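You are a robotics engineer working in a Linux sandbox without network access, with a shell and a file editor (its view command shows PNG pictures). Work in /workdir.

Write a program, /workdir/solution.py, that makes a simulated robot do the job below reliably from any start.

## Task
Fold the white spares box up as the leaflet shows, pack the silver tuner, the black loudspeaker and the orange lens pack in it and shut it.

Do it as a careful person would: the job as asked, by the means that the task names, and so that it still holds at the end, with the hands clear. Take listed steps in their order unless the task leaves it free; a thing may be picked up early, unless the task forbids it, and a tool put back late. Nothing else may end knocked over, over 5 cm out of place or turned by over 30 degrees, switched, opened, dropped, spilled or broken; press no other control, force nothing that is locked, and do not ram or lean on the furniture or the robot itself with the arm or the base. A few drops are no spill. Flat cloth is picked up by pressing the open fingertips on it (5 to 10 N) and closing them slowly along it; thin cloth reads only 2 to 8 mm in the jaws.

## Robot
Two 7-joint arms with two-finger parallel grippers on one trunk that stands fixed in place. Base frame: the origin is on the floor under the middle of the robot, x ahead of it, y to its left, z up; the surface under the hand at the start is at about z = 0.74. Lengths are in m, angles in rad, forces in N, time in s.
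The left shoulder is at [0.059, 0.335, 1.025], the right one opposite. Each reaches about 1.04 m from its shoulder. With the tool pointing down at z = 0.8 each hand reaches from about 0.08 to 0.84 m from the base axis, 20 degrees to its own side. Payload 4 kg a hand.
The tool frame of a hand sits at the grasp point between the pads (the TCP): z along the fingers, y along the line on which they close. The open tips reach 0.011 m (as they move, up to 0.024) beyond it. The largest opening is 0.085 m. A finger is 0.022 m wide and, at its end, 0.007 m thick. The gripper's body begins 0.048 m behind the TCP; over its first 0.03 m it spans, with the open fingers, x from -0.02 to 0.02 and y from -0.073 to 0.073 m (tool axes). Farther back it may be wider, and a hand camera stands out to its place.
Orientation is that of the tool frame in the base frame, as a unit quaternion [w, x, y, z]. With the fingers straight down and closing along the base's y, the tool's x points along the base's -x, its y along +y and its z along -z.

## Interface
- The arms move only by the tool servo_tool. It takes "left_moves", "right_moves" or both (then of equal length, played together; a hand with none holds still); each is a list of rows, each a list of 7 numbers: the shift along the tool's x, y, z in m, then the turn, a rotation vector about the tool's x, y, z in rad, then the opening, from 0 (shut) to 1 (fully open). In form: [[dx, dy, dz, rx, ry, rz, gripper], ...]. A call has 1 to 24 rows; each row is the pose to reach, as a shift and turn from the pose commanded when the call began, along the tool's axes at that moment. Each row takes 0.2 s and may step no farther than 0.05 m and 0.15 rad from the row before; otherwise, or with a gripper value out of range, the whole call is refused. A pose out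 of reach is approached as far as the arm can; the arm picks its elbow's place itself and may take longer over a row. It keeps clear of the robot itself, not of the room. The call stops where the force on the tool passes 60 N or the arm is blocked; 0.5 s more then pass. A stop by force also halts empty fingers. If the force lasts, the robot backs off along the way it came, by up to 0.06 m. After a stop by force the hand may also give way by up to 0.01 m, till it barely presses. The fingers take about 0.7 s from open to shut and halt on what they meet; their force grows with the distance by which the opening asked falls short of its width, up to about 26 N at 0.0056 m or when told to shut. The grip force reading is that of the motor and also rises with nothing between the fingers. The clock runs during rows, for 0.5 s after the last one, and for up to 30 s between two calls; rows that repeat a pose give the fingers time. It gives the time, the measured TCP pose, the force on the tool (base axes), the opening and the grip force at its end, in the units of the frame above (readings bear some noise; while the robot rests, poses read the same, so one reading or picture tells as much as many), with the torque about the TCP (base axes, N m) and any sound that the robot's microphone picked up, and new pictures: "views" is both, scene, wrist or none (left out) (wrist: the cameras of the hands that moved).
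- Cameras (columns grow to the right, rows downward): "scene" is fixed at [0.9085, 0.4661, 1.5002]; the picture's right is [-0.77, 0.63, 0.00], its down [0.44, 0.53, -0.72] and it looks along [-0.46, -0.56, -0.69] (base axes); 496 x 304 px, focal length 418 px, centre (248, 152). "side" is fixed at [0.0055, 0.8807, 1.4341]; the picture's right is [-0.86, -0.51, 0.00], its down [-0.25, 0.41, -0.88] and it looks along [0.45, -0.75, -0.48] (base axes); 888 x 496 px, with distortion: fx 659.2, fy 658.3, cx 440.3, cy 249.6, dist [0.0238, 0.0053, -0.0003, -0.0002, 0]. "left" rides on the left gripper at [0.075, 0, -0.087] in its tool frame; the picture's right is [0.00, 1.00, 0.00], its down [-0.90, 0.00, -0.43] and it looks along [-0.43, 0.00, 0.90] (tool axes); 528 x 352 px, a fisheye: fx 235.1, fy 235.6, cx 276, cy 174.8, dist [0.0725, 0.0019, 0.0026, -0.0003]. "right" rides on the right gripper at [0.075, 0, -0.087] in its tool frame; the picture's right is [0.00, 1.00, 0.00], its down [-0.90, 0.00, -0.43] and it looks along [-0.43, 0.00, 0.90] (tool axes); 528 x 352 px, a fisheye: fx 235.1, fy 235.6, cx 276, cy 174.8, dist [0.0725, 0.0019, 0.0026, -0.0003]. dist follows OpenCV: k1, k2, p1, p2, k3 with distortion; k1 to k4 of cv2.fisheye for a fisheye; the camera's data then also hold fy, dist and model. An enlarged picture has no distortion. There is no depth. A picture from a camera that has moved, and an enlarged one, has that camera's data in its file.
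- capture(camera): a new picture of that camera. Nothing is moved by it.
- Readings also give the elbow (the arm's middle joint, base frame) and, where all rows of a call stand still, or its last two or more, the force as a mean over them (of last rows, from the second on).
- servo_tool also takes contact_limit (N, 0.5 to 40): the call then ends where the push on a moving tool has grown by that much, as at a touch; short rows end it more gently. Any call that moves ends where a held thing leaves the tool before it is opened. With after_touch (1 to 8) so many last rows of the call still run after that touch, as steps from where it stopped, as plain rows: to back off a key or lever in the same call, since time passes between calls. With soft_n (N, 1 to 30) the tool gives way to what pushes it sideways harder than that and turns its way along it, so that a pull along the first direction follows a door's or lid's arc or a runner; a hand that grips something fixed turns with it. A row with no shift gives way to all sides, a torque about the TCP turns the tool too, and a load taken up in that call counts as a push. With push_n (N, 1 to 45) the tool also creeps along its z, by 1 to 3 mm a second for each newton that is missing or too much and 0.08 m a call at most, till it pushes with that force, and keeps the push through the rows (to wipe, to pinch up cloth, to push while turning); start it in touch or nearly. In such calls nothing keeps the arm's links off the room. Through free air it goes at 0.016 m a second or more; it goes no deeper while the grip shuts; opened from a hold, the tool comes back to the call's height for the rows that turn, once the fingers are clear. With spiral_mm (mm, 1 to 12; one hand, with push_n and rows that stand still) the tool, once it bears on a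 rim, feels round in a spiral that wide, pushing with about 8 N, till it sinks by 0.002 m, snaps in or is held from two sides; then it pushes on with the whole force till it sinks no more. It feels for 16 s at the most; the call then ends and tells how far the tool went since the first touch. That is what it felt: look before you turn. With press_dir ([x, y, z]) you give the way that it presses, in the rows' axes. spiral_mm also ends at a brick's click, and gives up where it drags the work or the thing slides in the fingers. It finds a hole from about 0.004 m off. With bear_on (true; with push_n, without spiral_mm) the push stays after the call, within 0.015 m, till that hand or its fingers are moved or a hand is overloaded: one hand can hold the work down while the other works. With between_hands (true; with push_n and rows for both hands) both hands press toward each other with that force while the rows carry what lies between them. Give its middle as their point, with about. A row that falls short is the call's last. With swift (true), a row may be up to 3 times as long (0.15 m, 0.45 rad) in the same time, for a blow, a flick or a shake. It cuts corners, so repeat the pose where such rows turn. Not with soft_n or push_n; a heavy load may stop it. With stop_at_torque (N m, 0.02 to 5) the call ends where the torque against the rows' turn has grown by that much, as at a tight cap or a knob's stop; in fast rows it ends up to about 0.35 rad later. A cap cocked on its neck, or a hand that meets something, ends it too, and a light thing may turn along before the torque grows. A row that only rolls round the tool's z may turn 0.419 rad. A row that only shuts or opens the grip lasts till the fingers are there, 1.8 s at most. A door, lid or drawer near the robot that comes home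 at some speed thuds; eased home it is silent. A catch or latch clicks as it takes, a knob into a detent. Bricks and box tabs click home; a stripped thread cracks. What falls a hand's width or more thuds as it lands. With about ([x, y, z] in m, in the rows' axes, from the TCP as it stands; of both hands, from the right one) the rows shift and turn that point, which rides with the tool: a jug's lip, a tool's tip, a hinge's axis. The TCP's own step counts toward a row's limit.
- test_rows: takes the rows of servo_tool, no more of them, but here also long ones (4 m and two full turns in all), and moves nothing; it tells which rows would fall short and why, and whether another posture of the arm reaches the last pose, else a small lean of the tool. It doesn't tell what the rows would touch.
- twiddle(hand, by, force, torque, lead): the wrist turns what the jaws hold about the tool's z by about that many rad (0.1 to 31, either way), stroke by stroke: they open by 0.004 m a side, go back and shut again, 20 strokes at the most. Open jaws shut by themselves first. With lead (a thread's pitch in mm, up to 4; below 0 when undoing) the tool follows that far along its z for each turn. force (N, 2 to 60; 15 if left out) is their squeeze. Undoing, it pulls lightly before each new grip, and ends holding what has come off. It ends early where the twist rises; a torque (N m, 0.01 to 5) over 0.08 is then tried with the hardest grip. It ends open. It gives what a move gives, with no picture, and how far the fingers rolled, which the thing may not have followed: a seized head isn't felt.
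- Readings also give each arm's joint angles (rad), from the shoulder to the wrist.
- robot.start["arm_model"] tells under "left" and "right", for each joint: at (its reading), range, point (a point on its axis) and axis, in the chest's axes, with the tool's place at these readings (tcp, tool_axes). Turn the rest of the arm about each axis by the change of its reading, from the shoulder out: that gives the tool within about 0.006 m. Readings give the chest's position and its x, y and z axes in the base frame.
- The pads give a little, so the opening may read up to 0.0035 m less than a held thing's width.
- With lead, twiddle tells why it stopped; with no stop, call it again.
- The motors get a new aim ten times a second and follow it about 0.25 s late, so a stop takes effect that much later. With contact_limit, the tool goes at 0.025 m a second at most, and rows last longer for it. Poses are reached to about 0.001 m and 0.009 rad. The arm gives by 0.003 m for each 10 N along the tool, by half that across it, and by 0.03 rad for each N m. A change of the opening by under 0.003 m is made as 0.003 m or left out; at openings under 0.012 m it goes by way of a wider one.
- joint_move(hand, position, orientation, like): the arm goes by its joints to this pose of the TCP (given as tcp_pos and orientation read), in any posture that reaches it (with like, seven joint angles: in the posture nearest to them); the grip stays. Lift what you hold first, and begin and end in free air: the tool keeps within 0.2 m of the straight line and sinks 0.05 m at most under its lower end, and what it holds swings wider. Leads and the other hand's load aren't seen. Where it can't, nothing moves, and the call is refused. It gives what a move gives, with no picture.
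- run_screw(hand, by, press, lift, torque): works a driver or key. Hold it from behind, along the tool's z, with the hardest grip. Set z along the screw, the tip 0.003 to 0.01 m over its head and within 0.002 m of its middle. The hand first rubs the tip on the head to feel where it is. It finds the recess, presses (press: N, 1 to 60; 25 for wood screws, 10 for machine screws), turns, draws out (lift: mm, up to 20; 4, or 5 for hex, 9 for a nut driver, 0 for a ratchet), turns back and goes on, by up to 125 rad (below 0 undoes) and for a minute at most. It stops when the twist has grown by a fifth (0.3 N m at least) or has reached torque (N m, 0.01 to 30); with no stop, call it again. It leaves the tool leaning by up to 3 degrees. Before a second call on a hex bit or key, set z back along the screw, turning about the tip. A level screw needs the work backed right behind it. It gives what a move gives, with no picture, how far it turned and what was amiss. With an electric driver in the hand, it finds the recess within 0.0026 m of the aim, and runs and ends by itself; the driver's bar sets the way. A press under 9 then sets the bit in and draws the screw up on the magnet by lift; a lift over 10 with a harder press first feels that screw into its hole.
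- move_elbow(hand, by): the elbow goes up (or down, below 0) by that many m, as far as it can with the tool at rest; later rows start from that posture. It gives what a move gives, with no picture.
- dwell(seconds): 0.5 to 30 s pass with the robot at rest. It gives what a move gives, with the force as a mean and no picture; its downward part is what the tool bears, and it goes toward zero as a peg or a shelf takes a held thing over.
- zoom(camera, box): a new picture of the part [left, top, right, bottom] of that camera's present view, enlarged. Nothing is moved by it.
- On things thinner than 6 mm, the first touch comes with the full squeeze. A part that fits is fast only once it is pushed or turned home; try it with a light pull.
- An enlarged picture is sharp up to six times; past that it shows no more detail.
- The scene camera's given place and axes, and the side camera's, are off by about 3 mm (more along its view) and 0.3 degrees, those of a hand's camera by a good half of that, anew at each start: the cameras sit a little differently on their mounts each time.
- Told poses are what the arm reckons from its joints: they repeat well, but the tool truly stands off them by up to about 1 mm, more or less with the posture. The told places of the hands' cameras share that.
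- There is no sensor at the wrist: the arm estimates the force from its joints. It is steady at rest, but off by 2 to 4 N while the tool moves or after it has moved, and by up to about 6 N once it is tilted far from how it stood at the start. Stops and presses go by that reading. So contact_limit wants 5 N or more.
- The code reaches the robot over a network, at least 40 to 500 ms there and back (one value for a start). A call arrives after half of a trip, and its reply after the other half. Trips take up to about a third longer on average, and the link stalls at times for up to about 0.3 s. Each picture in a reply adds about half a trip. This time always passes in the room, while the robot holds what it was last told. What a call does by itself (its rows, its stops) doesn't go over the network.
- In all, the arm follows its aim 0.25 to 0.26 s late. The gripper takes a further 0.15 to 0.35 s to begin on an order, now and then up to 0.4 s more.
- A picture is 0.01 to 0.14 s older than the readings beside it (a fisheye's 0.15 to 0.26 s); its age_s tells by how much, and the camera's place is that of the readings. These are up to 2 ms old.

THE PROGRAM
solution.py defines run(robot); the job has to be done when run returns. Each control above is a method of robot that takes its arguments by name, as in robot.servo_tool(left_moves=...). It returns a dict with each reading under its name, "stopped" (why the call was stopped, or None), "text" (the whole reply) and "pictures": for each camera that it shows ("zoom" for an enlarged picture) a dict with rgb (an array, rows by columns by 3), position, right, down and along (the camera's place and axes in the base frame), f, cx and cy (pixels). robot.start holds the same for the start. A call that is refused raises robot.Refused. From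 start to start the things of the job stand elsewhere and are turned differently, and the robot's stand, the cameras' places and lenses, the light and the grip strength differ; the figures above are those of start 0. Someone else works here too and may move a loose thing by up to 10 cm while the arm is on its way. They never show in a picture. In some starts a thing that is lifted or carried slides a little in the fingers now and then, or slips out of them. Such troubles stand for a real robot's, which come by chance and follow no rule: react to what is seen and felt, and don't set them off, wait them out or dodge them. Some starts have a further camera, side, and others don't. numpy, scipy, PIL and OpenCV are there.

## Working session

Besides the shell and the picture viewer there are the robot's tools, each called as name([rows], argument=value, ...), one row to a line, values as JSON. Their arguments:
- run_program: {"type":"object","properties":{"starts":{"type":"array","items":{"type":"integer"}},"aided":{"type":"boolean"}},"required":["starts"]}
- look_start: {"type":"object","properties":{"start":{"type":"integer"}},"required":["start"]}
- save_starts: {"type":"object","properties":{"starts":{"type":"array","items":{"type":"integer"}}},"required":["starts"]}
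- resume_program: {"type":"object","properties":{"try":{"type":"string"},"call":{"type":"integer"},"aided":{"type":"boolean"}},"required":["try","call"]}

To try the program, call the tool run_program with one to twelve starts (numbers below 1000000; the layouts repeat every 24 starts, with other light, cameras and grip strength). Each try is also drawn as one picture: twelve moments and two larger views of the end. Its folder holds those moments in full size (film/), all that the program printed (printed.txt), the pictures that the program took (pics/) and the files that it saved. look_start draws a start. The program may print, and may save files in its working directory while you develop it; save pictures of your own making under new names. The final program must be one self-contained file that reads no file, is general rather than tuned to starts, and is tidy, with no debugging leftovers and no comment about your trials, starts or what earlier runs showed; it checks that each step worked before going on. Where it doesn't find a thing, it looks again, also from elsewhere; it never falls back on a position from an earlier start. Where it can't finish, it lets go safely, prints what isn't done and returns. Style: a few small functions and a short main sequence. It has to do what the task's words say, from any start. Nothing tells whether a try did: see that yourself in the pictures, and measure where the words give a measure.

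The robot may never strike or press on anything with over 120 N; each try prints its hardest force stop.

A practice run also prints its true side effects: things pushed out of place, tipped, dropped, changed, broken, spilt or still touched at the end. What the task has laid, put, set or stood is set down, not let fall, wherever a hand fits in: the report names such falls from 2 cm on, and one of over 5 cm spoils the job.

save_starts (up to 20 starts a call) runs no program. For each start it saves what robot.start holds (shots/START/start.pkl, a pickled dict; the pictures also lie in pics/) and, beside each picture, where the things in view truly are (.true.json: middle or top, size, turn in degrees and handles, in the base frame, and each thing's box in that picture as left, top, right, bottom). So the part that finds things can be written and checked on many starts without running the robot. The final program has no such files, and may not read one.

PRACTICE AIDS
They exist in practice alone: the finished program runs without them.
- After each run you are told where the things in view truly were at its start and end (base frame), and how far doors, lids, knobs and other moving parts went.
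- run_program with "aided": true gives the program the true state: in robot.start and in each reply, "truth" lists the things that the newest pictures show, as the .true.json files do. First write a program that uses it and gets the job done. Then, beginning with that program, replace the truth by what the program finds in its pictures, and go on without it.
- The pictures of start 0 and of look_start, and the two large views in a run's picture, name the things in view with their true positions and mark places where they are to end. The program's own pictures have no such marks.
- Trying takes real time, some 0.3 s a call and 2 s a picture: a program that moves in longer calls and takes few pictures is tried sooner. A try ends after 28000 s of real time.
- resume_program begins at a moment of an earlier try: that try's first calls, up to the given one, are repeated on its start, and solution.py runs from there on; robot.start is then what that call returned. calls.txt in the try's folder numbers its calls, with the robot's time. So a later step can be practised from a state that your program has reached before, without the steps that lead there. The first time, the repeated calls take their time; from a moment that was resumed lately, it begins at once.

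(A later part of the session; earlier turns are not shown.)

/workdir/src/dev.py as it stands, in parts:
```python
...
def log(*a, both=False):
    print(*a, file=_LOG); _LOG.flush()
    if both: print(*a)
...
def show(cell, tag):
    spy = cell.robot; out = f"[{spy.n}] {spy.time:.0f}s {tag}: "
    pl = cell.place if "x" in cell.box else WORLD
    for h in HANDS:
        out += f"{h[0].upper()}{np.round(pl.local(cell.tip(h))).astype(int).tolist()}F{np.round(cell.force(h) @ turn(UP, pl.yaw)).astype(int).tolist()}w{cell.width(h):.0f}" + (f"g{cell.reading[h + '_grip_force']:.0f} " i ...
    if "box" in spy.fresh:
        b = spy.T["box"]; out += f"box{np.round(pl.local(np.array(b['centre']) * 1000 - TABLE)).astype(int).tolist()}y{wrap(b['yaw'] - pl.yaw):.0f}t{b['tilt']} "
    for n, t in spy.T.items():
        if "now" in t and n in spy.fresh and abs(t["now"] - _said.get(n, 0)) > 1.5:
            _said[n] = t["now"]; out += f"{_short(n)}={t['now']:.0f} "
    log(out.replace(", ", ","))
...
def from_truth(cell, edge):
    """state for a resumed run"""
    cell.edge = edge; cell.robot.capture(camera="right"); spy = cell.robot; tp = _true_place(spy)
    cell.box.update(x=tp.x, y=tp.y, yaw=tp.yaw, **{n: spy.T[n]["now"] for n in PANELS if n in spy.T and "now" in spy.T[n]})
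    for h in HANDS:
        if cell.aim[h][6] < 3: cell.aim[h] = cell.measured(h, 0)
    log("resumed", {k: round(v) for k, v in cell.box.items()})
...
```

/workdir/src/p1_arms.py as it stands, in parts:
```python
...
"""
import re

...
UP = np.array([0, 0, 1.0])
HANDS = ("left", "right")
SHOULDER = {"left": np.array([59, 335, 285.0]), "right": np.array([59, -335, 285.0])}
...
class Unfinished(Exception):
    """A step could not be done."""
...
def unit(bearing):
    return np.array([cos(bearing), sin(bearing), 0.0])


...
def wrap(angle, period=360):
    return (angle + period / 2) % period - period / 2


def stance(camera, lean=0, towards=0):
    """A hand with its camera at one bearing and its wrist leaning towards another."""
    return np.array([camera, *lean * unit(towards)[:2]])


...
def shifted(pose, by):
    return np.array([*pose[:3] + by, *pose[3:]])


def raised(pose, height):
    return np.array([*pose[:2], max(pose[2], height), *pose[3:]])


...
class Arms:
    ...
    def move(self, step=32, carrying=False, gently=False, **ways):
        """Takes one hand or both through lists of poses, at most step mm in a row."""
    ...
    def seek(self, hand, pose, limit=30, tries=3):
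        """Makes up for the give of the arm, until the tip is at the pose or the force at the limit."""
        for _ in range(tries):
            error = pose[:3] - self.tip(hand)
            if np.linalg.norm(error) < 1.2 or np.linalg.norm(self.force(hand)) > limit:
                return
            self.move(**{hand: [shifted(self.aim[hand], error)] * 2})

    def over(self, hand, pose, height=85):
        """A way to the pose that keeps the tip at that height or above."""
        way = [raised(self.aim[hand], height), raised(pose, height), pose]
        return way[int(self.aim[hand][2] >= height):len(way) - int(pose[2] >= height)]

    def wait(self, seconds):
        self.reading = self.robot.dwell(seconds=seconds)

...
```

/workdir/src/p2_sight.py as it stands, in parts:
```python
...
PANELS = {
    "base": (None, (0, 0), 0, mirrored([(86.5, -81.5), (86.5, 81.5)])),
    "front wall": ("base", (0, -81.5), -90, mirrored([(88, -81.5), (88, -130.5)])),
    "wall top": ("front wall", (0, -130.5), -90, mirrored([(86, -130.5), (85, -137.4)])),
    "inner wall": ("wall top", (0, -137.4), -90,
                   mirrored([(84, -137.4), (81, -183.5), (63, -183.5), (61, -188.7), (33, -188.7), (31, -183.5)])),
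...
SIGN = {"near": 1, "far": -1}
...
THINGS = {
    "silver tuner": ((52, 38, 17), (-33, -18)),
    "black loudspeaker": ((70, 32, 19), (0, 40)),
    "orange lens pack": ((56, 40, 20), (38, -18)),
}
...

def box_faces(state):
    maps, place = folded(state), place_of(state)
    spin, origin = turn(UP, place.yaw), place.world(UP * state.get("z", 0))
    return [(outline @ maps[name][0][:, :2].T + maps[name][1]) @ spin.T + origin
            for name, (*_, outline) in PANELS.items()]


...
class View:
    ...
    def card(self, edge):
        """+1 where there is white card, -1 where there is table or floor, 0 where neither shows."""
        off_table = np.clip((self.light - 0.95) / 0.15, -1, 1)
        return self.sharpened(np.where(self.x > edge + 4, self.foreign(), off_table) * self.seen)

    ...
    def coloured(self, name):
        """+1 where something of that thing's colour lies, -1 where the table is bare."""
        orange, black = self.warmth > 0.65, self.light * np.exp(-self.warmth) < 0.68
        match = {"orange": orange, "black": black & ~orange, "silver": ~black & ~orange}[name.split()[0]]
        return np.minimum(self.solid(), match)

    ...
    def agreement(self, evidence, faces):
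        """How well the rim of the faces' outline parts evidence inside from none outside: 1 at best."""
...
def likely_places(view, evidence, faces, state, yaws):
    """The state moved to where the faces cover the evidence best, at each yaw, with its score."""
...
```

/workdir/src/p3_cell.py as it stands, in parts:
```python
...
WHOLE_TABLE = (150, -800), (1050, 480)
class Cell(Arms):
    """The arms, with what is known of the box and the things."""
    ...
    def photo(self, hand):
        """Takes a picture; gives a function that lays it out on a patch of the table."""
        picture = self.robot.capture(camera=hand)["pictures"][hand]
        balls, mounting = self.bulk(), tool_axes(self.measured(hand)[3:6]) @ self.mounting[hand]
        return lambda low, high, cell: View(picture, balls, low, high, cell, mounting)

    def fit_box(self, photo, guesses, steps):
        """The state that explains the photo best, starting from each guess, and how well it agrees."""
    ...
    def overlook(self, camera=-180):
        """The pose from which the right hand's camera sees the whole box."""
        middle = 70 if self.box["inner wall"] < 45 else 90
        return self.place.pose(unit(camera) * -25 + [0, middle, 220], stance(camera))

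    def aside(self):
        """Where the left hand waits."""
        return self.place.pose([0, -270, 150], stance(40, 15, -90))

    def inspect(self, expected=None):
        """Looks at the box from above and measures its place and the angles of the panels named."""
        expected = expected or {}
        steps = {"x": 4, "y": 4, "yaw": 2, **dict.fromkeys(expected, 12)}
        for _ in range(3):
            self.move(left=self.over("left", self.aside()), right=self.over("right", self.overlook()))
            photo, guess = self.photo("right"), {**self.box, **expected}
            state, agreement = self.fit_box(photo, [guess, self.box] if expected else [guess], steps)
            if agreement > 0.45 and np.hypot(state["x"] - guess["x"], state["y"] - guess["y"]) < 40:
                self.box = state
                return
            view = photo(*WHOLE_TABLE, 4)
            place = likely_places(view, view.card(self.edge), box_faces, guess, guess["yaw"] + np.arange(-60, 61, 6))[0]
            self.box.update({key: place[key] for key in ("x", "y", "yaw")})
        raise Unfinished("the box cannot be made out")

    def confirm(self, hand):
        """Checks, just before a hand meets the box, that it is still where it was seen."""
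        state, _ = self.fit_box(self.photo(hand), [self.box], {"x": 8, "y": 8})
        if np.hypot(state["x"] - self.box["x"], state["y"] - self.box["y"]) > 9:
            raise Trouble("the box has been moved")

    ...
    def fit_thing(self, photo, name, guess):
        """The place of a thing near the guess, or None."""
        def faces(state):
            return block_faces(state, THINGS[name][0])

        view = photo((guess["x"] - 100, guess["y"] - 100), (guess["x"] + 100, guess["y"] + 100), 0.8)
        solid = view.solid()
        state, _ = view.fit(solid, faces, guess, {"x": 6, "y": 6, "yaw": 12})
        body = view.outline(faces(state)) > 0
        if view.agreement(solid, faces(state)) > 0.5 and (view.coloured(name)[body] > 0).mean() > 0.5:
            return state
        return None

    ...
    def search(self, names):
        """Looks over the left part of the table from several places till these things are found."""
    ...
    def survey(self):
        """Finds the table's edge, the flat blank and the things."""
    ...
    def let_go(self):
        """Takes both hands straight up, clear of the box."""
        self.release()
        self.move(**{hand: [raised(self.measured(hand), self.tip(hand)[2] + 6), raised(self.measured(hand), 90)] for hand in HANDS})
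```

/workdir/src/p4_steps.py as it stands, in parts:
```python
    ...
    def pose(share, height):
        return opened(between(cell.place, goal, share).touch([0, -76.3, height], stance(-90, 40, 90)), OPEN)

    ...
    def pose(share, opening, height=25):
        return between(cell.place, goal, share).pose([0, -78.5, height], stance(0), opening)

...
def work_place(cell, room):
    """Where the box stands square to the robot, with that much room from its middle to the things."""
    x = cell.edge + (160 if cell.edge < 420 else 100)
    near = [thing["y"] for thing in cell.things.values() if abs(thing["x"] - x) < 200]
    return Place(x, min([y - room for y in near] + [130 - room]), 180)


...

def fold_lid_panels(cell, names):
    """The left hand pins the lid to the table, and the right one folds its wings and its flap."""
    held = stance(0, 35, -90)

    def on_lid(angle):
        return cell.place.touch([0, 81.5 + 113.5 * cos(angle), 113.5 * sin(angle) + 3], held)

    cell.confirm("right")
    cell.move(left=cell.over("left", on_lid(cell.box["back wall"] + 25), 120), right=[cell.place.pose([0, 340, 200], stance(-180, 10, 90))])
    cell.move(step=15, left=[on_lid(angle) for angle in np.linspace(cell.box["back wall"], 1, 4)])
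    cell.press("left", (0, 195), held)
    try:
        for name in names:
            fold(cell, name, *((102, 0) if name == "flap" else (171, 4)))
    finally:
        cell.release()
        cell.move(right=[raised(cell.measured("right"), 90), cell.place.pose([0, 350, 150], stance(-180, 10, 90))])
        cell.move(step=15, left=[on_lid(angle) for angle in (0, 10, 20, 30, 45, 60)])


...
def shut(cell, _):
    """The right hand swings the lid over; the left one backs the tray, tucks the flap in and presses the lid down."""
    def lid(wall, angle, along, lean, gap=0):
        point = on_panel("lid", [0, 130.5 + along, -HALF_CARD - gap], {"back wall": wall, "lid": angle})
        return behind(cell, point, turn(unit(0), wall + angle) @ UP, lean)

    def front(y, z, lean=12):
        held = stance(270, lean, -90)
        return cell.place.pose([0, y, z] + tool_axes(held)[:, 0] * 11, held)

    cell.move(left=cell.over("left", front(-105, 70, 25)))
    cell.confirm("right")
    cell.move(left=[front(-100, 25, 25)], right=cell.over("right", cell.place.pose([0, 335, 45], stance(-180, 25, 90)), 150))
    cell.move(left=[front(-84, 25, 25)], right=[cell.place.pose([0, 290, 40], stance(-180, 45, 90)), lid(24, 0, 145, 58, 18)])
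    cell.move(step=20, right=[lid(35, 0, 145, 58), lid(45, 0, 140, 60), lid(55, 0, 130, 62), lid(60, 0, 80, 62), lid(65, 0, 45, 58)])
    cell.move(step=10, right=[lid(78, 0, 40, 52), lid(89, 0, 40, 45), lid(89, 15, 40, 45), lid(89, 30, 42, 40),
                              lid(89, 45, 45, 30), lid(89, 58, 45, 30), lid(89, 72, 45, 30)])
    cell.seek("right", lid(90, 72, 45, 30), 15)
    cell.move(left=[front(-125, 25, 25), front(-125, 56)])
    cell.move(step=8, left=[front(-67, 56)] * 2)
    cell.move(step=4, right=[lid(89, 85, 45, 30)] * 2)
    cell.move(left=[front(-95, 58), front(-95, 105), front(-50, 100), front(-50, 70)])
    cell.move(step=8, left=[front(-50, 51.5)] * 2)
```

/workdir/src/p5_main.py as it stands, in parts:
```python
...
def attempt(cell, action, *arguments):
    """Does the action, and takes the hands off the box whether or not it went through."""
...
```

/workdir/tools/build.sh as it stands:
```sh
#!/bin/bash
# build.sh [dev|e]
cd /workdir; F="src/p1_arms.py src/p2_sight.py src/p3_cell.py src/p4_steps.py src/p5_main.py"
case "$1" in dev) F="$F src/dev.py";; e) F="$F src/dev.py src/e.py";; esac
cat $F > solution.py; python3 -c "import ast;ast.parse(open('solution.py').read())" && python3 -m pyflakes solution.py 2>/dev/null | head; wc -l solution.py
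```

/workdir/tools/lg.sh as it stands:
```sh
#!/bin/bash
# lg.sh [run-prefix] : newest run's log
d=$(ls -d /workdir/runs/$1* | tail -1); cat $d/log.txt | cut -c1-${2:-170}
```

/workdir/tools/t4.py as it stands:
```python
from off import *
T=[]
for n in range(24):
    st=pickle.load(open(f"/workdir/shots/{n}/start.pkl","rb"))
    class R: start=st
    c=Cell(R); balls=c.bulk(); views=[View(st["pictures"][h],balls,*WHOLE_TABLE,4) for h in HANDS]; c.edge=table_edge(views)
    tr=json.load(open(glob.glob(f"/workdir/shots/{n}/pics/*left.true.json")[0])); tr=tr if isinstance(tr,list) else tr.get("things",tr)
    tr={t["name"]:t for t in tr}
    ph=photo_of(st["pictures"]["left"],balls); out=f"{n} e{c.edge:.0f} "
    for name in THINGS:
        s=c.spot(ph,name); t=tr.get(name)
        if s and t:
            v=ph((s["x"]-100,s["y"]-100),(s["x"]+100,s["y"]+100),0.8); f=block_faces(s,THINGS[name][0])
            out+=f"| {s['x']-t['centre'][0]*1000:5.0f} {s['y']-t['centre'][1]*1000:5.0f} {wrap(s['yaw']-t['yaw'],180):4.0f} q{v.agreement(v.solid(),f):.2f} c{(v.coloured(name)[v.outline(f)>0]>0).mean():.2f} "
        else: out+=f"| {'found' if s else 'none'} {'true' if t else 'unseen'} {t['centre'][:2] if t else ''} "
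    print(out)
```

```bash
cd /workdir; python3 - <<'E'
s=open('src/p2_sight.py').read()
s=s.replace('''        orange, black = self.warmth > 0.65, self.light * np.exp(-self.warmth) < 0.68
''','''        orange = self.warmth + np.log(self.rgb[..., 1] / self.rgb[..., 2]) > 0.72
        black = self.light * np.exp(-self.warmth) < 0.72
''')
open('src/p2_sight.py','w').write(s)
s=open('src/p3_cell.py').read()
s=s.replace("view.agreement(solid, faces(state)) > 0.5 and (view.coloured(name)[body] > 0).mean() > 0.5","view.agreement(solid, faces(state)) > 0.42 and (view.coloured(name)[body] > 0).mean() > 0.63")
open('src/p3_cell.py','w').write(s)
E
cd tools; python3 t4.py; cd ..
cat > src/e.py <<'E'
def run(robot):
    cell = Cell(robot); from_truth(cell, 400); cell.mounting["right"] = np.array([0.45, -0.32, 1.6])
    cell.box.update({"inner wall": 90, "near front ear": 90, "far front ear": 90})
    attempt(cell, shut, None)
    cell.inspect({"back wall": 88, "lid": 90})
    cell.wait(20); cell.photo("right")
E
sh tools/build.sh e
```

```text
0 e396 |     3    -8   -1 q0.81 c0.99 | none true [0.691, 0.078] |     2    -2    2 q0.58 c0.96 
1 e400 |     2    -3   -2 q0.62 c0.82 |     2     0    1 q0.64 c0.83 |     2    -0    2 q0.74 c0.95 
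2 e348 |    -0    -3   -1 q0.77 c0.94 |     4     2    2 q0.75 c0.85 |     1     2    0 q0.62 c0.92 
3 e344 |     4    -2   -0 q0.74 c0.96 |    -5    -1    5 q0.61 c0.81 |    -3    -2    2 q0.61 c0.87 
4 e348 |     8     4  -19 q0.50 c0.81 |     3     2    1 q0.59 c0.81 |     4     1   -6 q0.69 c0.93 
5 e348 |     8    -6   -3 q0.68 c0.90 | none true [0.695, -0.048] |     5    -0    6 q0.41 c0.92 
6 e296 |    -5    -3   -1 q0.72 c0.99 |     1    -3   -3 q0.70 c0.84 |     2    -3    4 q0.55 c0.92 
7 e344 |     1    -6    1 q0.71 c0.93 |     2     1    2 q0.68 c0.85 | none true [0.676, 0.073] 
8 e348 |    -0    -2    0 q0.73 c0.93 |    -1     3   -0 q0.79 c0.87 |    -3     2    0 q0.77 c0.68 
9 e396 |    -2    -3   -4 q0.58 c0.85 |    -6     2   -5 q0.57 c0.81 | none true [0.71, 0.128] 
10 e396 |     6    -6    2 q0.63 c0.82 |     0    -2   -1 q0.76 c0.88 | none true [0.726, 0.119] 
11 e396 |     6    -1   -1 q0.79 c0.94 |     0     2   -1 q0.75 c0.84 |     1     2   -8 q0.60 c0.90 
12 e296 |     2    -1   -4 q0.76 c0.93 |     1    -2    2 q0.74 c0.84 |     2    -1    1 q0.54 c0.95 
13 e348 |     3     2   -1 q0.71 c1.00 |    -2     2    1 q0.74 c0.87 | none true [0.704, 0.177] 
14 e448 |     3    -1   -2 q0.78 c0.84 |     1     0   -2 q0.68 c0.82 |     0    -1  -58 q0.47 c0.78 
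15 e344 | none true [0.729, -0.017] | none true [0.443, 0.066] | none true [0.63, 0.024] 
16 e448 |     2    -2   -1 q0.64 c0.87 |     1    -0    0 q0.69 c0.85 |     5     1    6 q0.58 c0.89 
17 e448 | none true [0.774, -0.064] |    -0     1   -0 q0.64 c0.84 |    -6     0    4 q0.70 c0.81 
18 e396 |     6    -4    1 q0.77 c0.91 | none true [0.679, 0.177] |    -0    -3    3 q0.69 c0.95 
19 e496 | none true [0.731, 0.062] |     5     2    0 q0.52 c0.81 |     3    -2    6 q0.46 c0.82 
20 e396 |     7     1    0 q0.73 c0.94 |     2     2   -1 q0.66 c0.81 |     2     1    9 q0.50 c0.93 
21 e348 |    -4    -8    1 q0.81 c0.99 |    -5     0    2 q0.52 c0.77 |    -4    -2   11 q0.54 c0.91 
22 e448 |     6     3    0 q0.67 c0.86 | none true [0.665, 0.168] |     5     4    1 q0.67 c0.73 
23 e444 | none true [0.556, 0.004] | none true [0.761, 0.003] |    -2    -4    1 q0.68 c0.71 
1063 solution.py
```

resume_program(try="086_start1", call=240, aided=true)

```text
start 1: the program ran to its end; ended at 593 s after 22 calls; force stops 1, the hardest at 64 N; side effects: none; picture: runs/087_start1/film.png
truly, at the start (base frame, m): white spares box middle [0.618, -0.093, 0.741], turned 133.0 degrees; silver tuner middle [0.617, 0.163, 0.748], turned 37.0 degrees; white spares box inside top [0.617, -0.094, 0.743], turned 133.0 degrees; black loudspeaker middle [0.713, 0.167, 0.749], turned 62.0 degrees; orange lens pack middle [0.5, 0.091, 0.75], turned -46.0 degrees; black panel frame middle [0.516, 0.415, 0.744], turned -90.0 degrees; white spares box right front ear middle [0.622, 0.062, 0.741], turned to -0.0 degrees (shut 90.0, open 0.0); white spares box right back ear middle [0.465, -0.083, 0.741], turned to 0.0 degrees (shut 90.0, open 0.0); white spares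 box right lid wing middle [0.395, -0.162, 0.741], turned to 0.0 degrees (shut 90.0, open 0.0); white spares box right side middle [0.543, -0.011, 0.741], turned to 0.0 degrees (shut 90.0, open 0.0); white spares box back wall middle [0.54, -0.165, 0.741], turned to -0.0 degrees (shut 90.0, open 0.0); white spares box lid middle [0.466, -0.234, 0.741], turned to 0.0 degrees (shut 90.0, open 0.0); small diffuser middle [0.696, 0.405, 0.761], turned -90.0 degrees; white spares box lid flap middle [0.396, -0.299, 0.741], turned to 0.0 degrees (shut 90.0, open 0.0); white spares box left lid wing middle [0.533, -0.31, 0.741], turned to 0.0 degrees (shut 90.0, open 0.0); white spares box left back ear middle [0.616, -0.246, 0.741], turned to 0.0 degrees (shut 90.0, open 0.0)
truly, at the end (base frame, m): white spares box middle [0.561, -0.087, 0.741], turned 180.0 degrees; silver tuner middle [0.601, -0.11, 0.751], turned 0.0 degrees; white spares box inside top [0.561, -0.088, 0.743], turned 180.0 degrees; black loudspeaker middle [0.523, -0.109, 0.752], turned 0.0 degrees; orange lens pack middle [0.561, -0.059, 0.753], turned -91.0 degrees; white spares box lid middle [0.561, -0.097, 0.81], turned to 79.3 degrees (shut 90.0, open 0.0); white spares box right lid wing middle [0.482, -0.089, 0.792], turned to 98.6 degrees (shut 90.0, open 0.0); white spares box right back ear middle [0.501, -0.165, 0.766], turned to 89.3 degrees (shut 90.0, open 0.0); white spares box back wall middle [0.56, -0.17, 0.766], turned to 86.1 degrees (shut 90.0, open 0.0); white spares box lid flap middle [0.562, -0.018, 0.81], turned to 89.1 degrees (shut 90.0, open 0.0); white spares box right side middle [0.475, -0.086, 0.766], turned to 89.7 degrees (shut 90.0, open 0.0); white spares box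 left lid wing middle [0.64, -0.09, 0.793], turned to 99.3 degrees (shut 90.0, open 0.0); white spares box left back ear middle [0.62, -0.166, 0.766], turned to 89.3 degrees (shut 90.0, open 0.0); white spares box wall top middle [0.562, -0.008, 0.79], turned to 93.7 degrees (shut 90.0, open 0.0); white spares box front wall middle [0.562, -0.005, 0.766], turned to 89.4 degrees (shut 90.0, open 0.0); white spares box inner wall middle [0.562, -0.012, 0.766], turned to 85.5 degrees (shut 90.0, open 0.0)
truly, parts that move: white spares box right front ear turns from 90 (shut) to 0 (open) degrees: -0 at the start, -0 to -0 on the way, -0 at the end; white spares box right back ear turns from 90 (shut) to 0 (open) degrees: 0 at the start, 0 to 90.1 on the way, 89.3 at the end; white spares box right lid wing turns from 90 (shut) to 0 (open) degrees: 0 at the start, 0 to 98.8 on the way, 98.6 at the end; white spares box right side turns from 90 (shut) to 0 (open) degrees: 0 at the start, 0 to 89.7 on the way, 89.7 at the end; white spares box back wall turns from 90 (shut) to 0 (open) degrees: -0 at the start, -0 to 90.5 on the way, 86.1 at the end; white spares box lid turns from 90 (shut) to 0 (open) degrees: 0 at the start, -0.9 to 79.4 on the way, 79.3 at the end; white spares box lid flap turns from 90 (shut) to 0 (open) degrees: 0 at the start, 0 to 106.8 on the way, 89.1 at the end; white spares box left lid wing turns from 90 (shut) to 0 (open) degrees: 0 at the start, 0 to 99.5 on the way, 99.3 at the end
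shut: stopped in row 4 (left hand): the force on the tool passed its limit at 64 N (the readings are from after the stop); the commanded pose is now the measured one
```

```bash
cd /workdir; sh tools/lg.sh "" 200
```

```text
resumed {'base': 0, 'front wall': 89, 'wall top': 84, 'inner wall': 95, 'back wall': 24, 'lid': -1, 'flap': 53, 'near side': 89, 'near front ear': 0, 'near back ear': 87, 'near wing': 99, 'far side': 
[3] 533s shut:900: L[0,-116,66]F[1,-1,-3]w0 R[26,70,219]F[-1,1,1]w0 box[0,0,1]y0t0 NW=99 NBE=87 WT=84 FBE=88 BW=24 NS=89 FW=89 IW=95 FFE=90 FS=89 
[4] FIT confirm:507 q0.59 at 561.4,-89.1,179.6 err 1.0,1.5,-0.0 
[5] 538s shut:902: L[0,-112,21]F[0,-1,-2]w0 R[-2,335,46]F[-1,1,2]w0 box[0,0,1]y0t0 FW=100 F=53 
[6] 539s shut:903: L[0,-95,21]F[1,-1,-3]w0 R[-1,271,58]F[1,2,3]w0 box[0,0,1]y0t0 
[7] 543s shut:904: L[0,-96,21]F[1,-2,-3]w0 R[0,126,80]F[1,2,2]w0 box[0,-3,1]y0t0 L=4 BW=62 
[8] 546s shut:905: L[0,-97,21]F[0,-4,-3]w0 R[-1,35,71]F[1,4,3]w0 box[0,-5,1]y0t0 NBE=90 L=64 FBE=90 BW=90 
[9] 548s seek:210: L[0,-97,21]F[0,-4,-3]w0 R[0,34,68]F[0,4,3]w0 box[0,-4,1]y0t0 L=69 
[10] 550s shut:908: L[0,-138,54]F[-1,0,-3]w0 R[0,33,68]F[0,1,4]w0 box[0,-5,1]y0t0 
[11] 553s shut:909: L[0,-82,53]F[0,-5,-3]w0 R[0,35,72]F[2,4,11]w0 box[0,-5,1]y0t0 L=64 F=94 
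[12] 554s shut:910: L[0,-81,53]F[-1,-5,-2]w0 R[-1,34,66]F[0,4,11]w0 box[0,-5,1]y0t0 L=72 F=107 
[13] 556s shut:911: L[0,-60,91]F[9,-6,31]w0 R[-1,36,63]F[-1,6,7]w0 box[-1,-5,1]y0t0 WT=92 L=79 BW=86 IW=88 F=89 
   > stopped in row 4 (left hand): the force on the tool passed its limit at 64 N (the readings are from after the stop); the commanded pose is now the measured one
[14] 558s shut:912 EXC stopped in row 4 (left hand): the force on the tool passed i: L[-1,-59,92]F[3,-3,2]w0 R[-1,36,64]F[0,2,5]w0 box[-1,-4,1]y0t0 WT=94 IW=86 
[15] 559s let_go:586: L[-2,-60,91]F[0,-1,0]w0 R[-2,36,88]F[1,0,1]w0 box[-1,-4,1]y0t0 
[17] 568s inspect:494: L[0,-270,148]F[1,1,-3]w0 R[24,90,218]F[-1,0,0]w0 box[-1,-4,1]y0t0 
[18] FIT inspect:496 q0.34 at 546.4,-87.4,179.1 err -14.7,-0.7,-0.3 BW 98(86) L 78(79) 
[19] 571s inspect:494: L[0,-269,148]F[1,1,-3]w0 R[24,90,218]F[-1,1,1]w0 box[-23,19,1]y0t0 
[20] FIT inspect:496 q0.60 at 559.0,-82.8,179.9 err -2.1,4.0,0.5 BW 81(86) L 93(79) 
[21] 593s run:1063: L[20,-284,148]F[0,1,-2]w0 R[45,75,218]F[-1,1,1]w0 box[-2,4,1]y0t0 
```

```bash
cd /workdir; grep -n "^def run" -A45 runs/066_start0/solution.py | cut -c1-200; grep -n "def behind\|def on_lid\|def push_lid\|def lid_pt" -A8 runs/066_start0/solution.py | cut -c1-200
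```

```text
586:def run(robot):
587-    g = Rig(robot); g.eyes = "side"; g.frame([0.531, -0.1065], -178)
588-    shut(g)
373:def on_lid(g, a, th, s, lean, off=0, yaw=-180):
374-    """closed tips on the lid's outside, s from the lid hinge; back wall at a, lid folded th"""
375-    pt = np.array([0, 81.5, 1.4]) + rot("x", a) @ [0, 49, 0] + rot("x", a + th) @ [0, s, -1.4 - off]
376-    R = tool(yaw, lean, 90); n = rot("x", a + th) @ UP
377-    k = TIP @ R.T @ n; w = np.exp(k - k.max())
378-    return put(g, pt, R, 0, w @ TIP / w.sum())
379-
380-def shut(g):
381-    h = "right"; L = lambda *a, **k: on_lid(g, *a, **k)
--
403:def lid_pt(t, a, th, x, s, w):
404-    return tipped(t, np.array([0, 81.5, 1.4]) + rot("x", a) @ [0, 49, 0] + rot("x", a + th) @ [x, s, w])
405-
406-def lid_up(g, h="right", t=45):
407-    def P(a, lean, off=0):
408-        R = tool(-180, lean, 90); k = TIP @ R.T @ (rot("x", a + t) @ UP); w = np.exp(k - k.max())
409-        return put(g, lid_pt(t, a, 0, 0, 28, -1.4 - off), R, 0, w @ TIP / w.sum())
410-    g.move(**{h: transit(g, h, g.at([0, 350, 90], tool(-180, 15, 90)), 110)})
411-    g.move(left=[pinch(g, "left", tip=k) for k in np.linspace(0, t, 5)[1:]], turn=0.1); g.show("tipped")
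--
530:def on_lid(g, a, th, s, lean, off=0, w=50):
531-    """the front finger of half-open jaws on the lid's outside"""
532-    pt = lid_pt(0, a, th, 0, s, -1.4 - off); R = tool(-180, lean, 90); n = rot("x", a + th) @ UP
533-    F = (FINGER + [0, w / 2, 0]) * [1, -np.sign(R[1, 1]), 1]
534-    k = F @ R.T @ n; k = np.exp(k - k.max())
535-    return put(g, pt, R, w / 85, k @ F / k.sum())
536-
537-def shut(g):
538-    L = lambda *a, **k: on_lid(g, *a, **k)
--
560:def on_lid(g, a, th, s, lean, off=0, yaw=-180):
561-    pt = lid_pt(0, a, th, 0, s, -1.4 - off); R = tool(yaw, lean, 90)
562-    k = TIP @ R.T @ (rot("x", a + th) @ UP); w = np.exp(k - k.max())
563-    return put(g, pt, R, 0, w @ TIP / w.sum())
564-
565-def shut(g):
566-    L = lambda *a, **k: on_lid(g, *a, **k)
567-    stop = lambda y, z, lean=25: put(g, [0, y, z], tool(270, lean, -90), 0, [-11, 0, 0])
568-    g.move(left=transit(g, "left", stop(-100, 25), 90), right=transit(g, "right", g.at([0, 335, 45], tool(-180, 25, 90)), 150))
```

View /workdir/runs/087_start1/film.png

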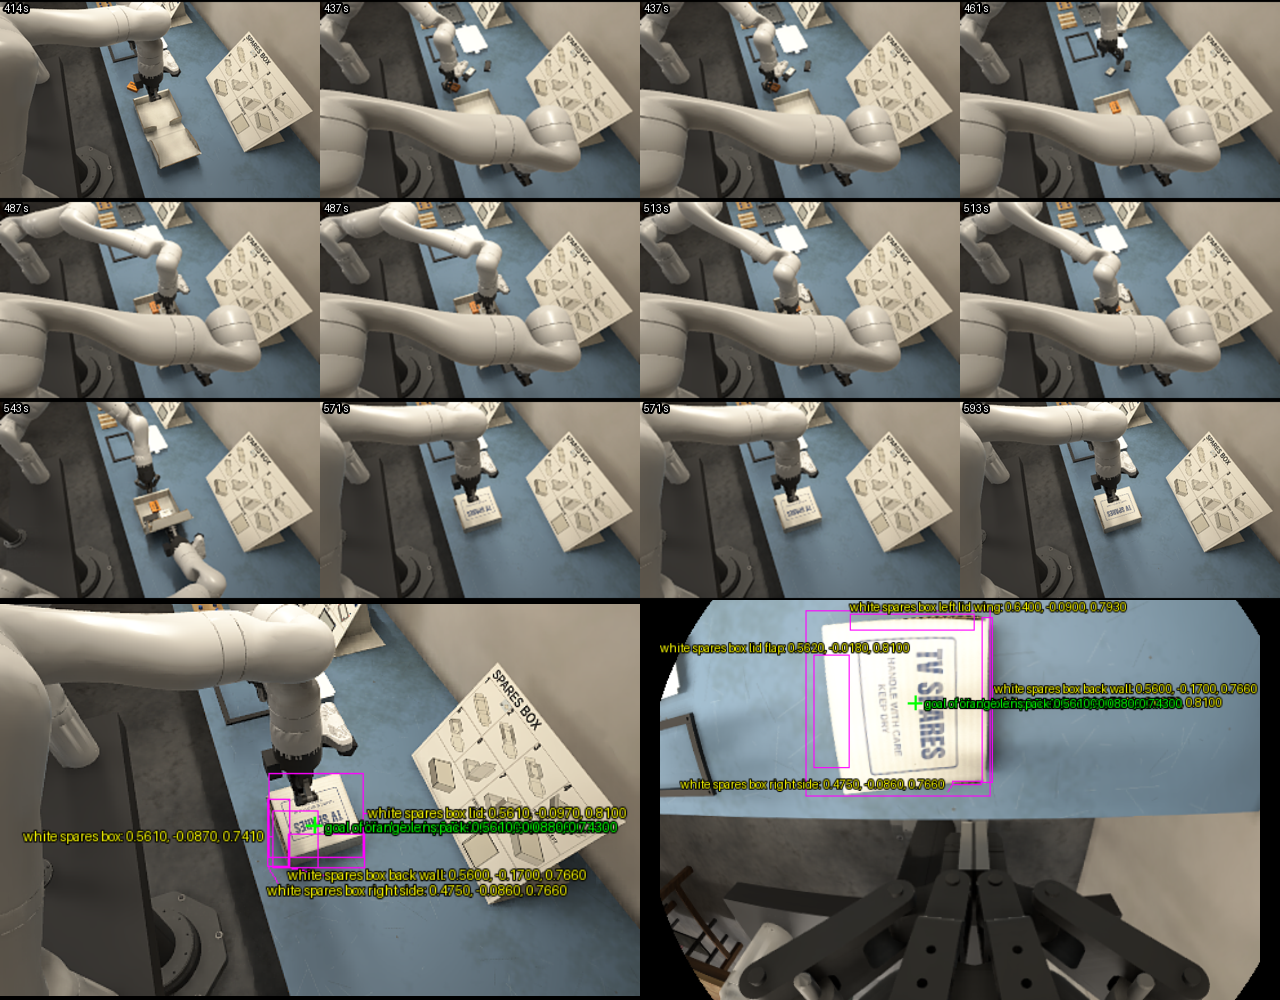

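```bash
cd /workdir/runs/087_start1; python3 - <<'E'
import cv2,numpy as np
a,b=cv2.imread('fit018.png'),cv2.imread('fit020.png'); w=max(a.shape[1],b.shape[1])
cv2.imwrite('/workdir/view/a.png',np.vstack([np.pad(i,((0,0),(0,w-i.shape[1]),(0,0))) for i in (a,b)]))
E
```

```text
(no output)
```

View /workdir/view/a.png

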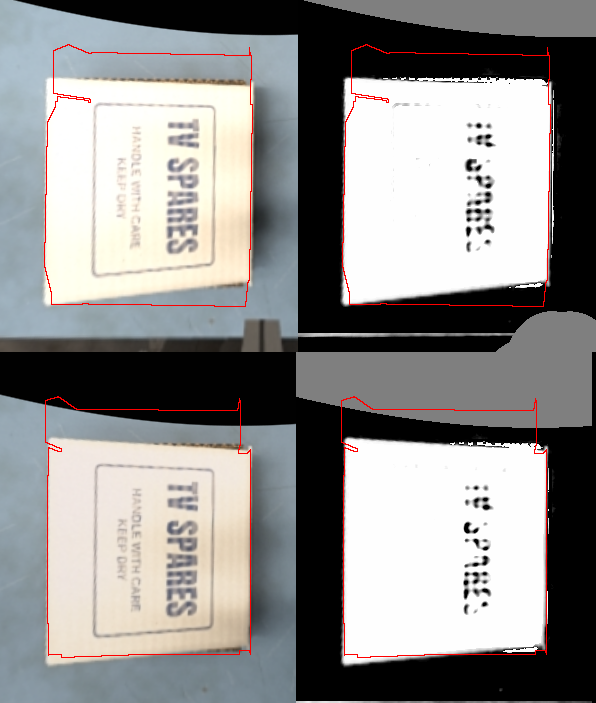

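```bash
cd /workdir; python3 - <<'E'
s=open('src/p4_steps.py').read()
a=s.index('''    cell.move(left=cell.over("left", front(-105, 70, 25)))''')
s=s[:a]+'''    cell.move(left=cell.over("left", front(-112, 70, 25)))
    cell.confirm("right")
    cell.move(left=[front(-108, 25, 25)], right=cell.over("right", cell.place.pose([0, 335, 45], stance(-180, 25, 90)), 150))
    cell.move(left=[front(-84, 25, 25)], right=[cell.place.pose([0, 290, 40], stance(-180, 45, 90)), lid(24, 0, 145, 58, 18)])
    cell.move(step=20, right=[lid(35, 0, 145, 58), lid(45, 0, 140, 60), lid(55, 0, 130, 62), lid(60, 0, 80, 62), lid(65, 0, 45, 58)])
    cell.move(step=10, right=[lid(78, 0, 40, 52), lid(89, 0, 40, 45), lid(89, 15, 40, 45), lid(89, 30, 42, 40),
                              lid(89, 45, 45, 30), lid(89, 58, 48, 30), lid(89, 72, 50, 30)])
    cell.seek("right", lid(90, 73, 50, 30), 15)
    cell.move(left=[front(-125, 25, 25), front(-125, 56)])
    cell.move(step=8, left=[front(-67, 56)] * 2)
    cell.move(step=4, right=[lid(90, 85, 50, 30)] * 2)
    cell.seek("right", lid(90, 83, 50, 30), 22, 4)
    cell.move(left=[front(-95, 58), front(-95, 100), front(-50, 100), front(-50, 85)])
    cell.move(step=8, gently=True, left=[front(-50, 51)])


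'''
s=s.replace('''def fold_lid_panels(''','''def press_front(cell):
    """Presses the front wall's rolled top down, so that its tabs sit fully home."""
    rim = cell.place.pose([0, -77, 52], stance(0))
    cell.move(left=cell.over("left", raised(rim, 60)))
    cell.move(step=4, left=[shifted(rim, -UP * 13)] * 2)


def fold_lid_panels(''')
open('src/p4_steps.py','w').write(s)

s=open('src/p3_cell.py').read()
s=s.replace('''        middle = 70 if self.box["inner wall"] < 45 else 90
        return self.place.pose(unit(camera) * -25 + [0, middle, 220], stance(camera))
''','''        middle = 70 if self.box["inner wall"] < 45 else 90 if self.box["lid"] < 45 else 150
        return self.place.pose(unit(camera) * -15 + [0, middle, 220], stance(camera))
''')
s=s.replace('''        for _ in range(3):
            self.move(left=self.over("left", self.aside()), right=self.over("right", self.overlook()))
            photo, guess = self.photo("right"), {**self.box, **expected}
            state, agreement = self.fit_box(photo, [guess, self.box] if expected else [guess], steps)
            if agreement > 0.45 and np.hypot(state["x"] - guess["x"], state["y"] - guess["y"]) < 40:
                self.box = state
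                return
            view = photo(*WHOLE_TABLE, 4)
            place = likely_places(view, view.card(self.edge), box_faces, guess, guess["yaw"] + np.arange(-60, 61, 6))[0]
            self.box.update({key: place[key] for key in ("x", "y", "yaw")})
''','''        before, self.box = self.box, {**self.box, **expected}
        for _ in range(3):
            self.move(left=self.over("left", self.aside()), right=self.over("right", self.overlook()))
            photo = self.photo("right")
            shapes = [{**self.box, **{name: before[name] + share * (expected[name] - before[name]) for name in expected}}
                      for share in (1, 0.5, 0)]
            state, agreement = self.fit_box(photo, shapes if expected else shapes[:1], steps)
            if agreement > 0.45 and apart(state, self.box) < 40:
                self.box = state
                return
            view = photo(*WHOLE_TABLE, 4)
            places = likely_places(view, view.card(self.edge), box_faces, self.box, self.box["yaw"] + np.arange(-60, 61, 6))
            self.box = next((place for place in places if apart(place, before) < 160), self.box)
''')
s=s.replace('''np.hypot(state["x"] - self.box["x"], state["y"] - self.box["y"]) > 9''','apart(state, self.box) > 9')
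open('src/p3_cell.py','w').write(s)
s=open('src/p2_sight.py').read()
s=s.replace('''def box_faces(state):''','''def apart(one, other):
    return np.hypot(one["x"] - other["x"], one["y"] - other["y"])


def box_faces(state):''')
open('src/p2_sight.py','w').write(s)
E
cat > src/p5_main.py <<'E'
# ---------------------------------------------------------------- the job

def attempt(cell, action, *arguments):
    """Does the action, and takes the hands off the box whether or not it went through."""
    try:
        action(cell, *arguments)
    except Trouble as trouble:
        print(f"{action.__name__}: {trouble}")
    cell.let_go()


def ensure(cell, action, goals, also=None):
    """Repeats the action till the panels stand as they should.

    goals: {panel: (least angle, usual angle)}; also: usual angles of other panels that the action moves.
    """
    pending = list(goals)
    for _ in range(4):
        attempt(cell, action, pending)
        cell.inspect({**{name: usual for name, (_, usual) in goals.items()}, **(also or {})})
        pending = [name for name, (least, _) in goals.items() if cell.box[name] < least]
        if not pending:
            return
    raise Unfinished("the box's " + " and ".join(pending) + " would not fold")


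def square_up(cell, slide, room):
    for _ in range(5):
        goal = work_place(cell, room)
        if np.hypot(goal.x - cell.box["x"], goal.y - cell.box["y"]) < 12 and abs(wrap(cell.box["yaw"] - 180)) < 3:
            return
        attempt(cell, slide, goal)
        cell.inspect()
    raise Unfinished("the box would not slide to where both hands reach it")


def both(panel, value):
    return {f"{side} {panel}": value for side in SIGN}


def find_all(cell):
    cell.survey()
    attempt(cell, Cell.calibrate)
    cell.inspect()
    square_up(cell, slide_blank, 265)


def fold_tray(cell):
    ensure(cell, raise_sides, both("side", (78, 87)), {**both("front ear", -35), **both("back ear", -35)})
    ensure(cell, turn_back_ears, both("back ear", (62, 85)))
    ensure(cell, turn_front_ears, both("front ear", (62, 85)))
    ensure(cell, roll_front, {"front wall": (78, 90)}, {"wall top": 88, "inner wall": 90})
    cell.box.update({"front wall": 90, "wall top": 88, "inner wall": 90, **both("side", 89), **both("front ear", 90)})


def fold_lid(cell):
    square_up(cell, slide_tray, 180)
    ensure(cell, raise_back, {"back wall": (15, 26)})
    attempt(cell, press_front)
    ensure(cell, fold_lid_panels, {**both("wing", (89, 98)), "flap": (35, 52)}, {"back wall": 24})


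def pack(cell):
    """Packs the things, the nearest first."""
    def distance(name):
        return apart(cell.things[name], dict(zip("xy", SHOULDER["left"])))

    for _ in range(10):
        loose = [name for name in THINGS if name not in cell.packed]
        if not loose:
            return
        cell.move(right=[cell.place.pose([0, 330, 200], stance(-180, 10, 90))])
        cell.search(loose)
        found = [name for name in loose if name in cell.things]
        if not found:
            break
        attempt(cell, carry, min(found, key=distance))
    raise Unfinished("not packed: " + ", ".join(loose))


def close(cell):
    cell.inspect()
    ensure(cell, shut, {"lid": (84, 91), "back wall": (80, 88)}, {"flap": 88})


def run(robot):
    cell = Cell(robot)
    steps = [(find_all, "squaring up the blank"), (fold_tray, "folding the tray"), (fold_lid, "folding the lid"),
             (pack, "packing"), (close, "shutting the box")]
    try:
        while steps:
            steps[0][0](cell)
            steps.pop(0)
        print("The box is folded, packed and shut.")
    except (Trouble, Unfinished, robot.Refused) as problem:
        print(f"Stopped: {problem}. Not done: " + ", ".join(words for _, words in steps))
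        with contextlib.suppress(Trouble, robot.Refused):
            cell.let_go()
E
sed -i 's/^import re$/import contextlib\nimport re/' src/p1_arms.py
python3 - <<'E'
s=open('/workdir/src/dev.py').read()
s=s.replace('''    for h in HANDS:
        if cell.aim[h][6] < 3''','''    for n in PANELS:
        if n not in spy.T and n != "base":
            twin = n.replace("near", "FAR").replace("far", "near").replace("FAR", "far")
            cell.box[n] = cell.box[twin] if twin in spy.T else 90 if cell.box["front wall"] > 80 else 0
    for h in HANDS:
        if cell.aim[h][6] < 3''')
open('/workdir/src/dev.py','w').write(s)
E
cat > src/e.py <<'E'
def run(robot):
    cell = Cell(robot); from_truth(cell, 400); cell.mounting["right"] = np.array([0.45, -0.32, 1.6])
    close(cell)
    cell.wait(20); cell.photo("right")
E
sh tools/build.sh e
```

```text
1131 solution.py
```

resume_program(try="086_start1", call=240, aided=true)

```text
start 1: the program ran to its end; ended at 597 s after 25 calls; force stops 0; side effects: none; picture: runs/088_start1/film.png
truly, at the start (base frame, m): white spares box middle [0.618, -0.093, 0.741], turned 133.0 degrees; silver tuner middle [0.617, 0.163, 0.748], turned 37.0 degrees; white spares box inside top [0.617, -0.094, 0.743], turned 133.0 degrees; black loudspeaker middle [0.713, 0.167, 0.749], turned 62.0 degrees; orange lens pack middle [0.5, 0.091, 0.75], turned -46.0 degrees; black panel frame middle [0.516, 0.415, 0.744], turned -90.0 degrees; white spares box right front ear middle [0.622, 0.062, 0.741], turned to -0.0 degrees (shut 90.0, open 0.0); white spares box right back ear middle [0.465, -0.083, 0.741], turned to 0.0 degrees (shut 90.0, open 0.0); white spares box right lid wing middle [0.395, -0.162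, 0.741], turned to 0.0 degrees (shut 90.0, open 0.0); white spares box right side middle [0.543, -0.011, 0.741], turned to 0.0 degrees (shut 90.0, open 0.0); white spares box back wall middle [0.54, -0.165, 0.741], turned to -0.0 degrees (shut 90.0, open 0.0); white spares box lid middle [0.466, -0.234, 0.741], turned to 0.0 degrees (shut 90.0, open 0.0); small diffuser middle [0.696, 0.405, 0.761], turned -90.0 degrees; white spares box lid flap middle [0.396, -0.299, 0.741], turned to 0.0 degrees (shut 90.0, open 0.0); white spares box left lid wing middle [0.533, -0.31, 0.741], turned to 0.0 degrees (shut 90.0, open 0.0); white spares box left back ear middle [0.616, -0.246, 0.741], turned to 0.0 degrees (shut 90.0, open 0.0)
truly, at the end (base frame, m): white spares box middle [0.557, -0.082, 0.741], turned -180.0 degrees; silver tuner middle [0.597, -0.105, 0.751], turned 0.0 degrees; white spares box inside top [0.557, -0.084, 0.743], turned -180.0 degrees; black loudspeaker middle [0.519, -0.105, 0.752], turned 1.0 degrees; orange lens pack middle [0.556, -0.054, 0.753], turned -90.0 degrees; white spares box wall top middle [0.557, -0.004, 0.791], turned to 84.5 degrees (shut 90.0, open 0.0); white spares box back wall middle [0.557, -0.165, 0.766], turned to 87.9 degrees (shut 90.0, open 0.0); white spares box right back ear middle [0.498, -0.161, 0.766], turned to 89.4 degrees (shut 90.0, open 0.0); white spares box front wall middle [0.557, 0.0, 0.766], turned to 89.4 degrees (shut 90.0, open 0.0); white spares box left back ear middle [0.616, -0.16, 0.766], turned to 89.4 degrees (shut 90.0, open 0.0); white spares box inner wall middle [0.557, -0.007, 0.767], turned to 94.6 degrees (shut 90.0, open 0.0); white spares box left front ear middle [0.614,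 -0.004, 0.766], turned to 89.6 degrees (shut 90.0, open 0.0); white spares box lid middle [0.557, -0.089, 0.788], turned to 94.0 degrees (shut 90.0, open 0.0); white spares box lid flap middle [0.557, -0.012, 0.765], turned to 85.8 degrees (shut 90.0, open 0.0); white spares box right lid wing middle [0.478, -0.086, 0.769], turned to 98.7 degrees (shut 90.0, open 0.0); white spares box left lid wing middle [0.636, -0.086, 0.769], turned to 99.4 degrees (shut 90.0, open 0.0)
truly, parts that move: white spares box right front ear turns from 90 (shut) to 0 (open) degrees: -0 at the start, -0 to -0 on the way, -0 at the end; white spares box right back ear turns from 90 (shut) to 0 (open) degrees: 0 at the start, 0 to 90.1 on the way, 89.4 at the end; white spares box right lid wing turns from 90 (shut) to 0 (open) degrees: 0 at the start, 0 to 98.8 on the way, 98.7 at the end; white spares box right side turns from 90 (shut) to 0 (open) degrees: 0 at the start, 0 to 89.2 on the way, 89.2 at the end; white spares box back wall turns from 90 (shut) to 0 (open) degrees: -0 at the start, -0 to 90.5 on the way, 87.9 at the end; white spares box lid turns from 90 (shut) to 0 (open) degrees: 0 at the start, -0.9 to 94 on the way, 94 at the end; white spares box lid flap turns from 90 (shut) to 0 (open) degrees: 0 at the start, 0 to 110 on the way, 85.8 at the end; white spares box left lid wing turns from 90 (shut) to 0 (open) degrees: 0 at the start, 0 to 99.5 on the way, 99.4 at the end
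```

```bash
cd /workdir; sh tools/lg.sh "" 200
```

```text
resumed {'base': 0, 'front wall': 89, 'wall top': 84, 'inner wall': 95, 'back wall': 24, 'lid': -1, 'flap': 53, 'near side': 89, 'near front ear': 90, 'near back ear': 87, 'near wing': 99, 'far side':
[2] 525s inspect:500: L[0,-270,150]F[0,0,-3]w0 R[15,89,220]F[0,0,1]w0 box[0,0,1]y0t0 NW=99 NBE=87 WT=84 FBE=88 BW=24 NS=89 FW=100 FW=89 IW=95 F=53 
[3] FIT inspect:504 q0.72 at 562.1,-88.9,179.6 err 1.8,1.8,0.0 
[5] 535s shut:915: L[0,-123,65]F[1,-1,-3]w0 R[17,92,220]F[-1,1,1]w0 box[2,2,1]y0t0 FFE=90 FS=89 
[6] FIT confirm:515 q0.72 at 562.1,-88.9,179.6 err 1.8,1.7,-0.0 
[7] 539s shut:917: L[1,-120,21]F[0,0,-3]w0 R[-1,335,46]F[0,1,2]w0 box[2,2,1]y0t0 
[8] 541s shut:918: L[0,-95,21]F[-1,1,-3]w0 R[-1,270,58]F[0,3,2]w0 box[2,2,1]y0t0 
[9] 544s shut:919: L[0,-96,21]F[-1,0,-3]w0 R[-1,127,80]F[0,2,1]w0 box[1,-2,2]y0t0 L=4 BW=61 
[10] 548s shut:920: L[0,-97,21]F[0,-3,-3]w0 R[0,31,72]F[1,5,3]w0 box[1,-4,1]y0t0 NBE=90 L=66 FBE=90 BW=90 
[11] 549s seek:211: L[0,-97,21]F[0,-2,-3]w0 R[0,28,70]F[0,3,3]w0 box[1,-4,1]y0t0 L=70 
[12] 551s shut:923: L[1,-136,54]F[0,-1,-4]w0 R[0,27,70]F[0,1,4]w0 box[1,-4,1]y0t0 
[13] 554s shut:924: L[0,-82,52]F[1,-3,-1]w0 R[-1,30,74]F[3,5,11]w0 box[1,-4,1]y0t0 L=64 F=94 
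[14] 556s shut:925: L[0,-81,53]F[0,-3,-2]w0 R[-1,28,64]F[0,2,9]w0 box[1,-4,1]y0t0 L=76 F=107 
[15] 557s seek:211: L[0,-81,53]F[1,-3,-2]w0 R[-1,27,62]F[0,5,11]w0 box[1,-4,1]y0t0 F=109 
[16] 558s seek:211: L[1,-81,53]F[1,-3,-2]w0 R[-1,27,62]F[-2,6,11]w0 box[1,-4,1]y0t0 L=78 
[17] 559s seek:211: L[1,-82,53]F[1,-3,-2]w0 R[-1,27,61]F[-2,5,11]w0 box[1,-4,1]y0t0 
[18] 561s shut:927: L[0,-61,83]F[1,-1,-3]w0 R[4,23,56]F[0,2,3]w0 box[5,-7,1]y0t0 L=87 F=92 
[19] 564s shut:928: L[0,-62,49]F[1,1,0]w0 R[4,23,56]F[0,1,1]w0 box[5,-7,1]y0t0 L=94 BW=88 F=86 
[20] 565s let_go:594: L[1,-63,91]F[0,-1,-3]w0 R[4,23,90]F[0,1,2]w0 box[5,-7,1]y0t0 
[22] 574s inspect:500: L[1,-271,150]F[2,0,-2]w0 R[14,150,220]F[0,0,1]w0 box[5,-7,1]y0t0 
[23] FIT inspect:504 q0.69 at 558.9,-81.1,180.1 err 1.9,0.9,0.1 L 90(94) BW 86(88) F 88(86) 
[24] 597s run:1131: L[-5,-263,150]F[2,0,-2]w0 R[13,157,220]F[0,0,1]w0 box[2,1,1]y-0t0 
```

```bash
cd /workdir; sh tools/build.sh dev
```

```text
1127 solution.py
```

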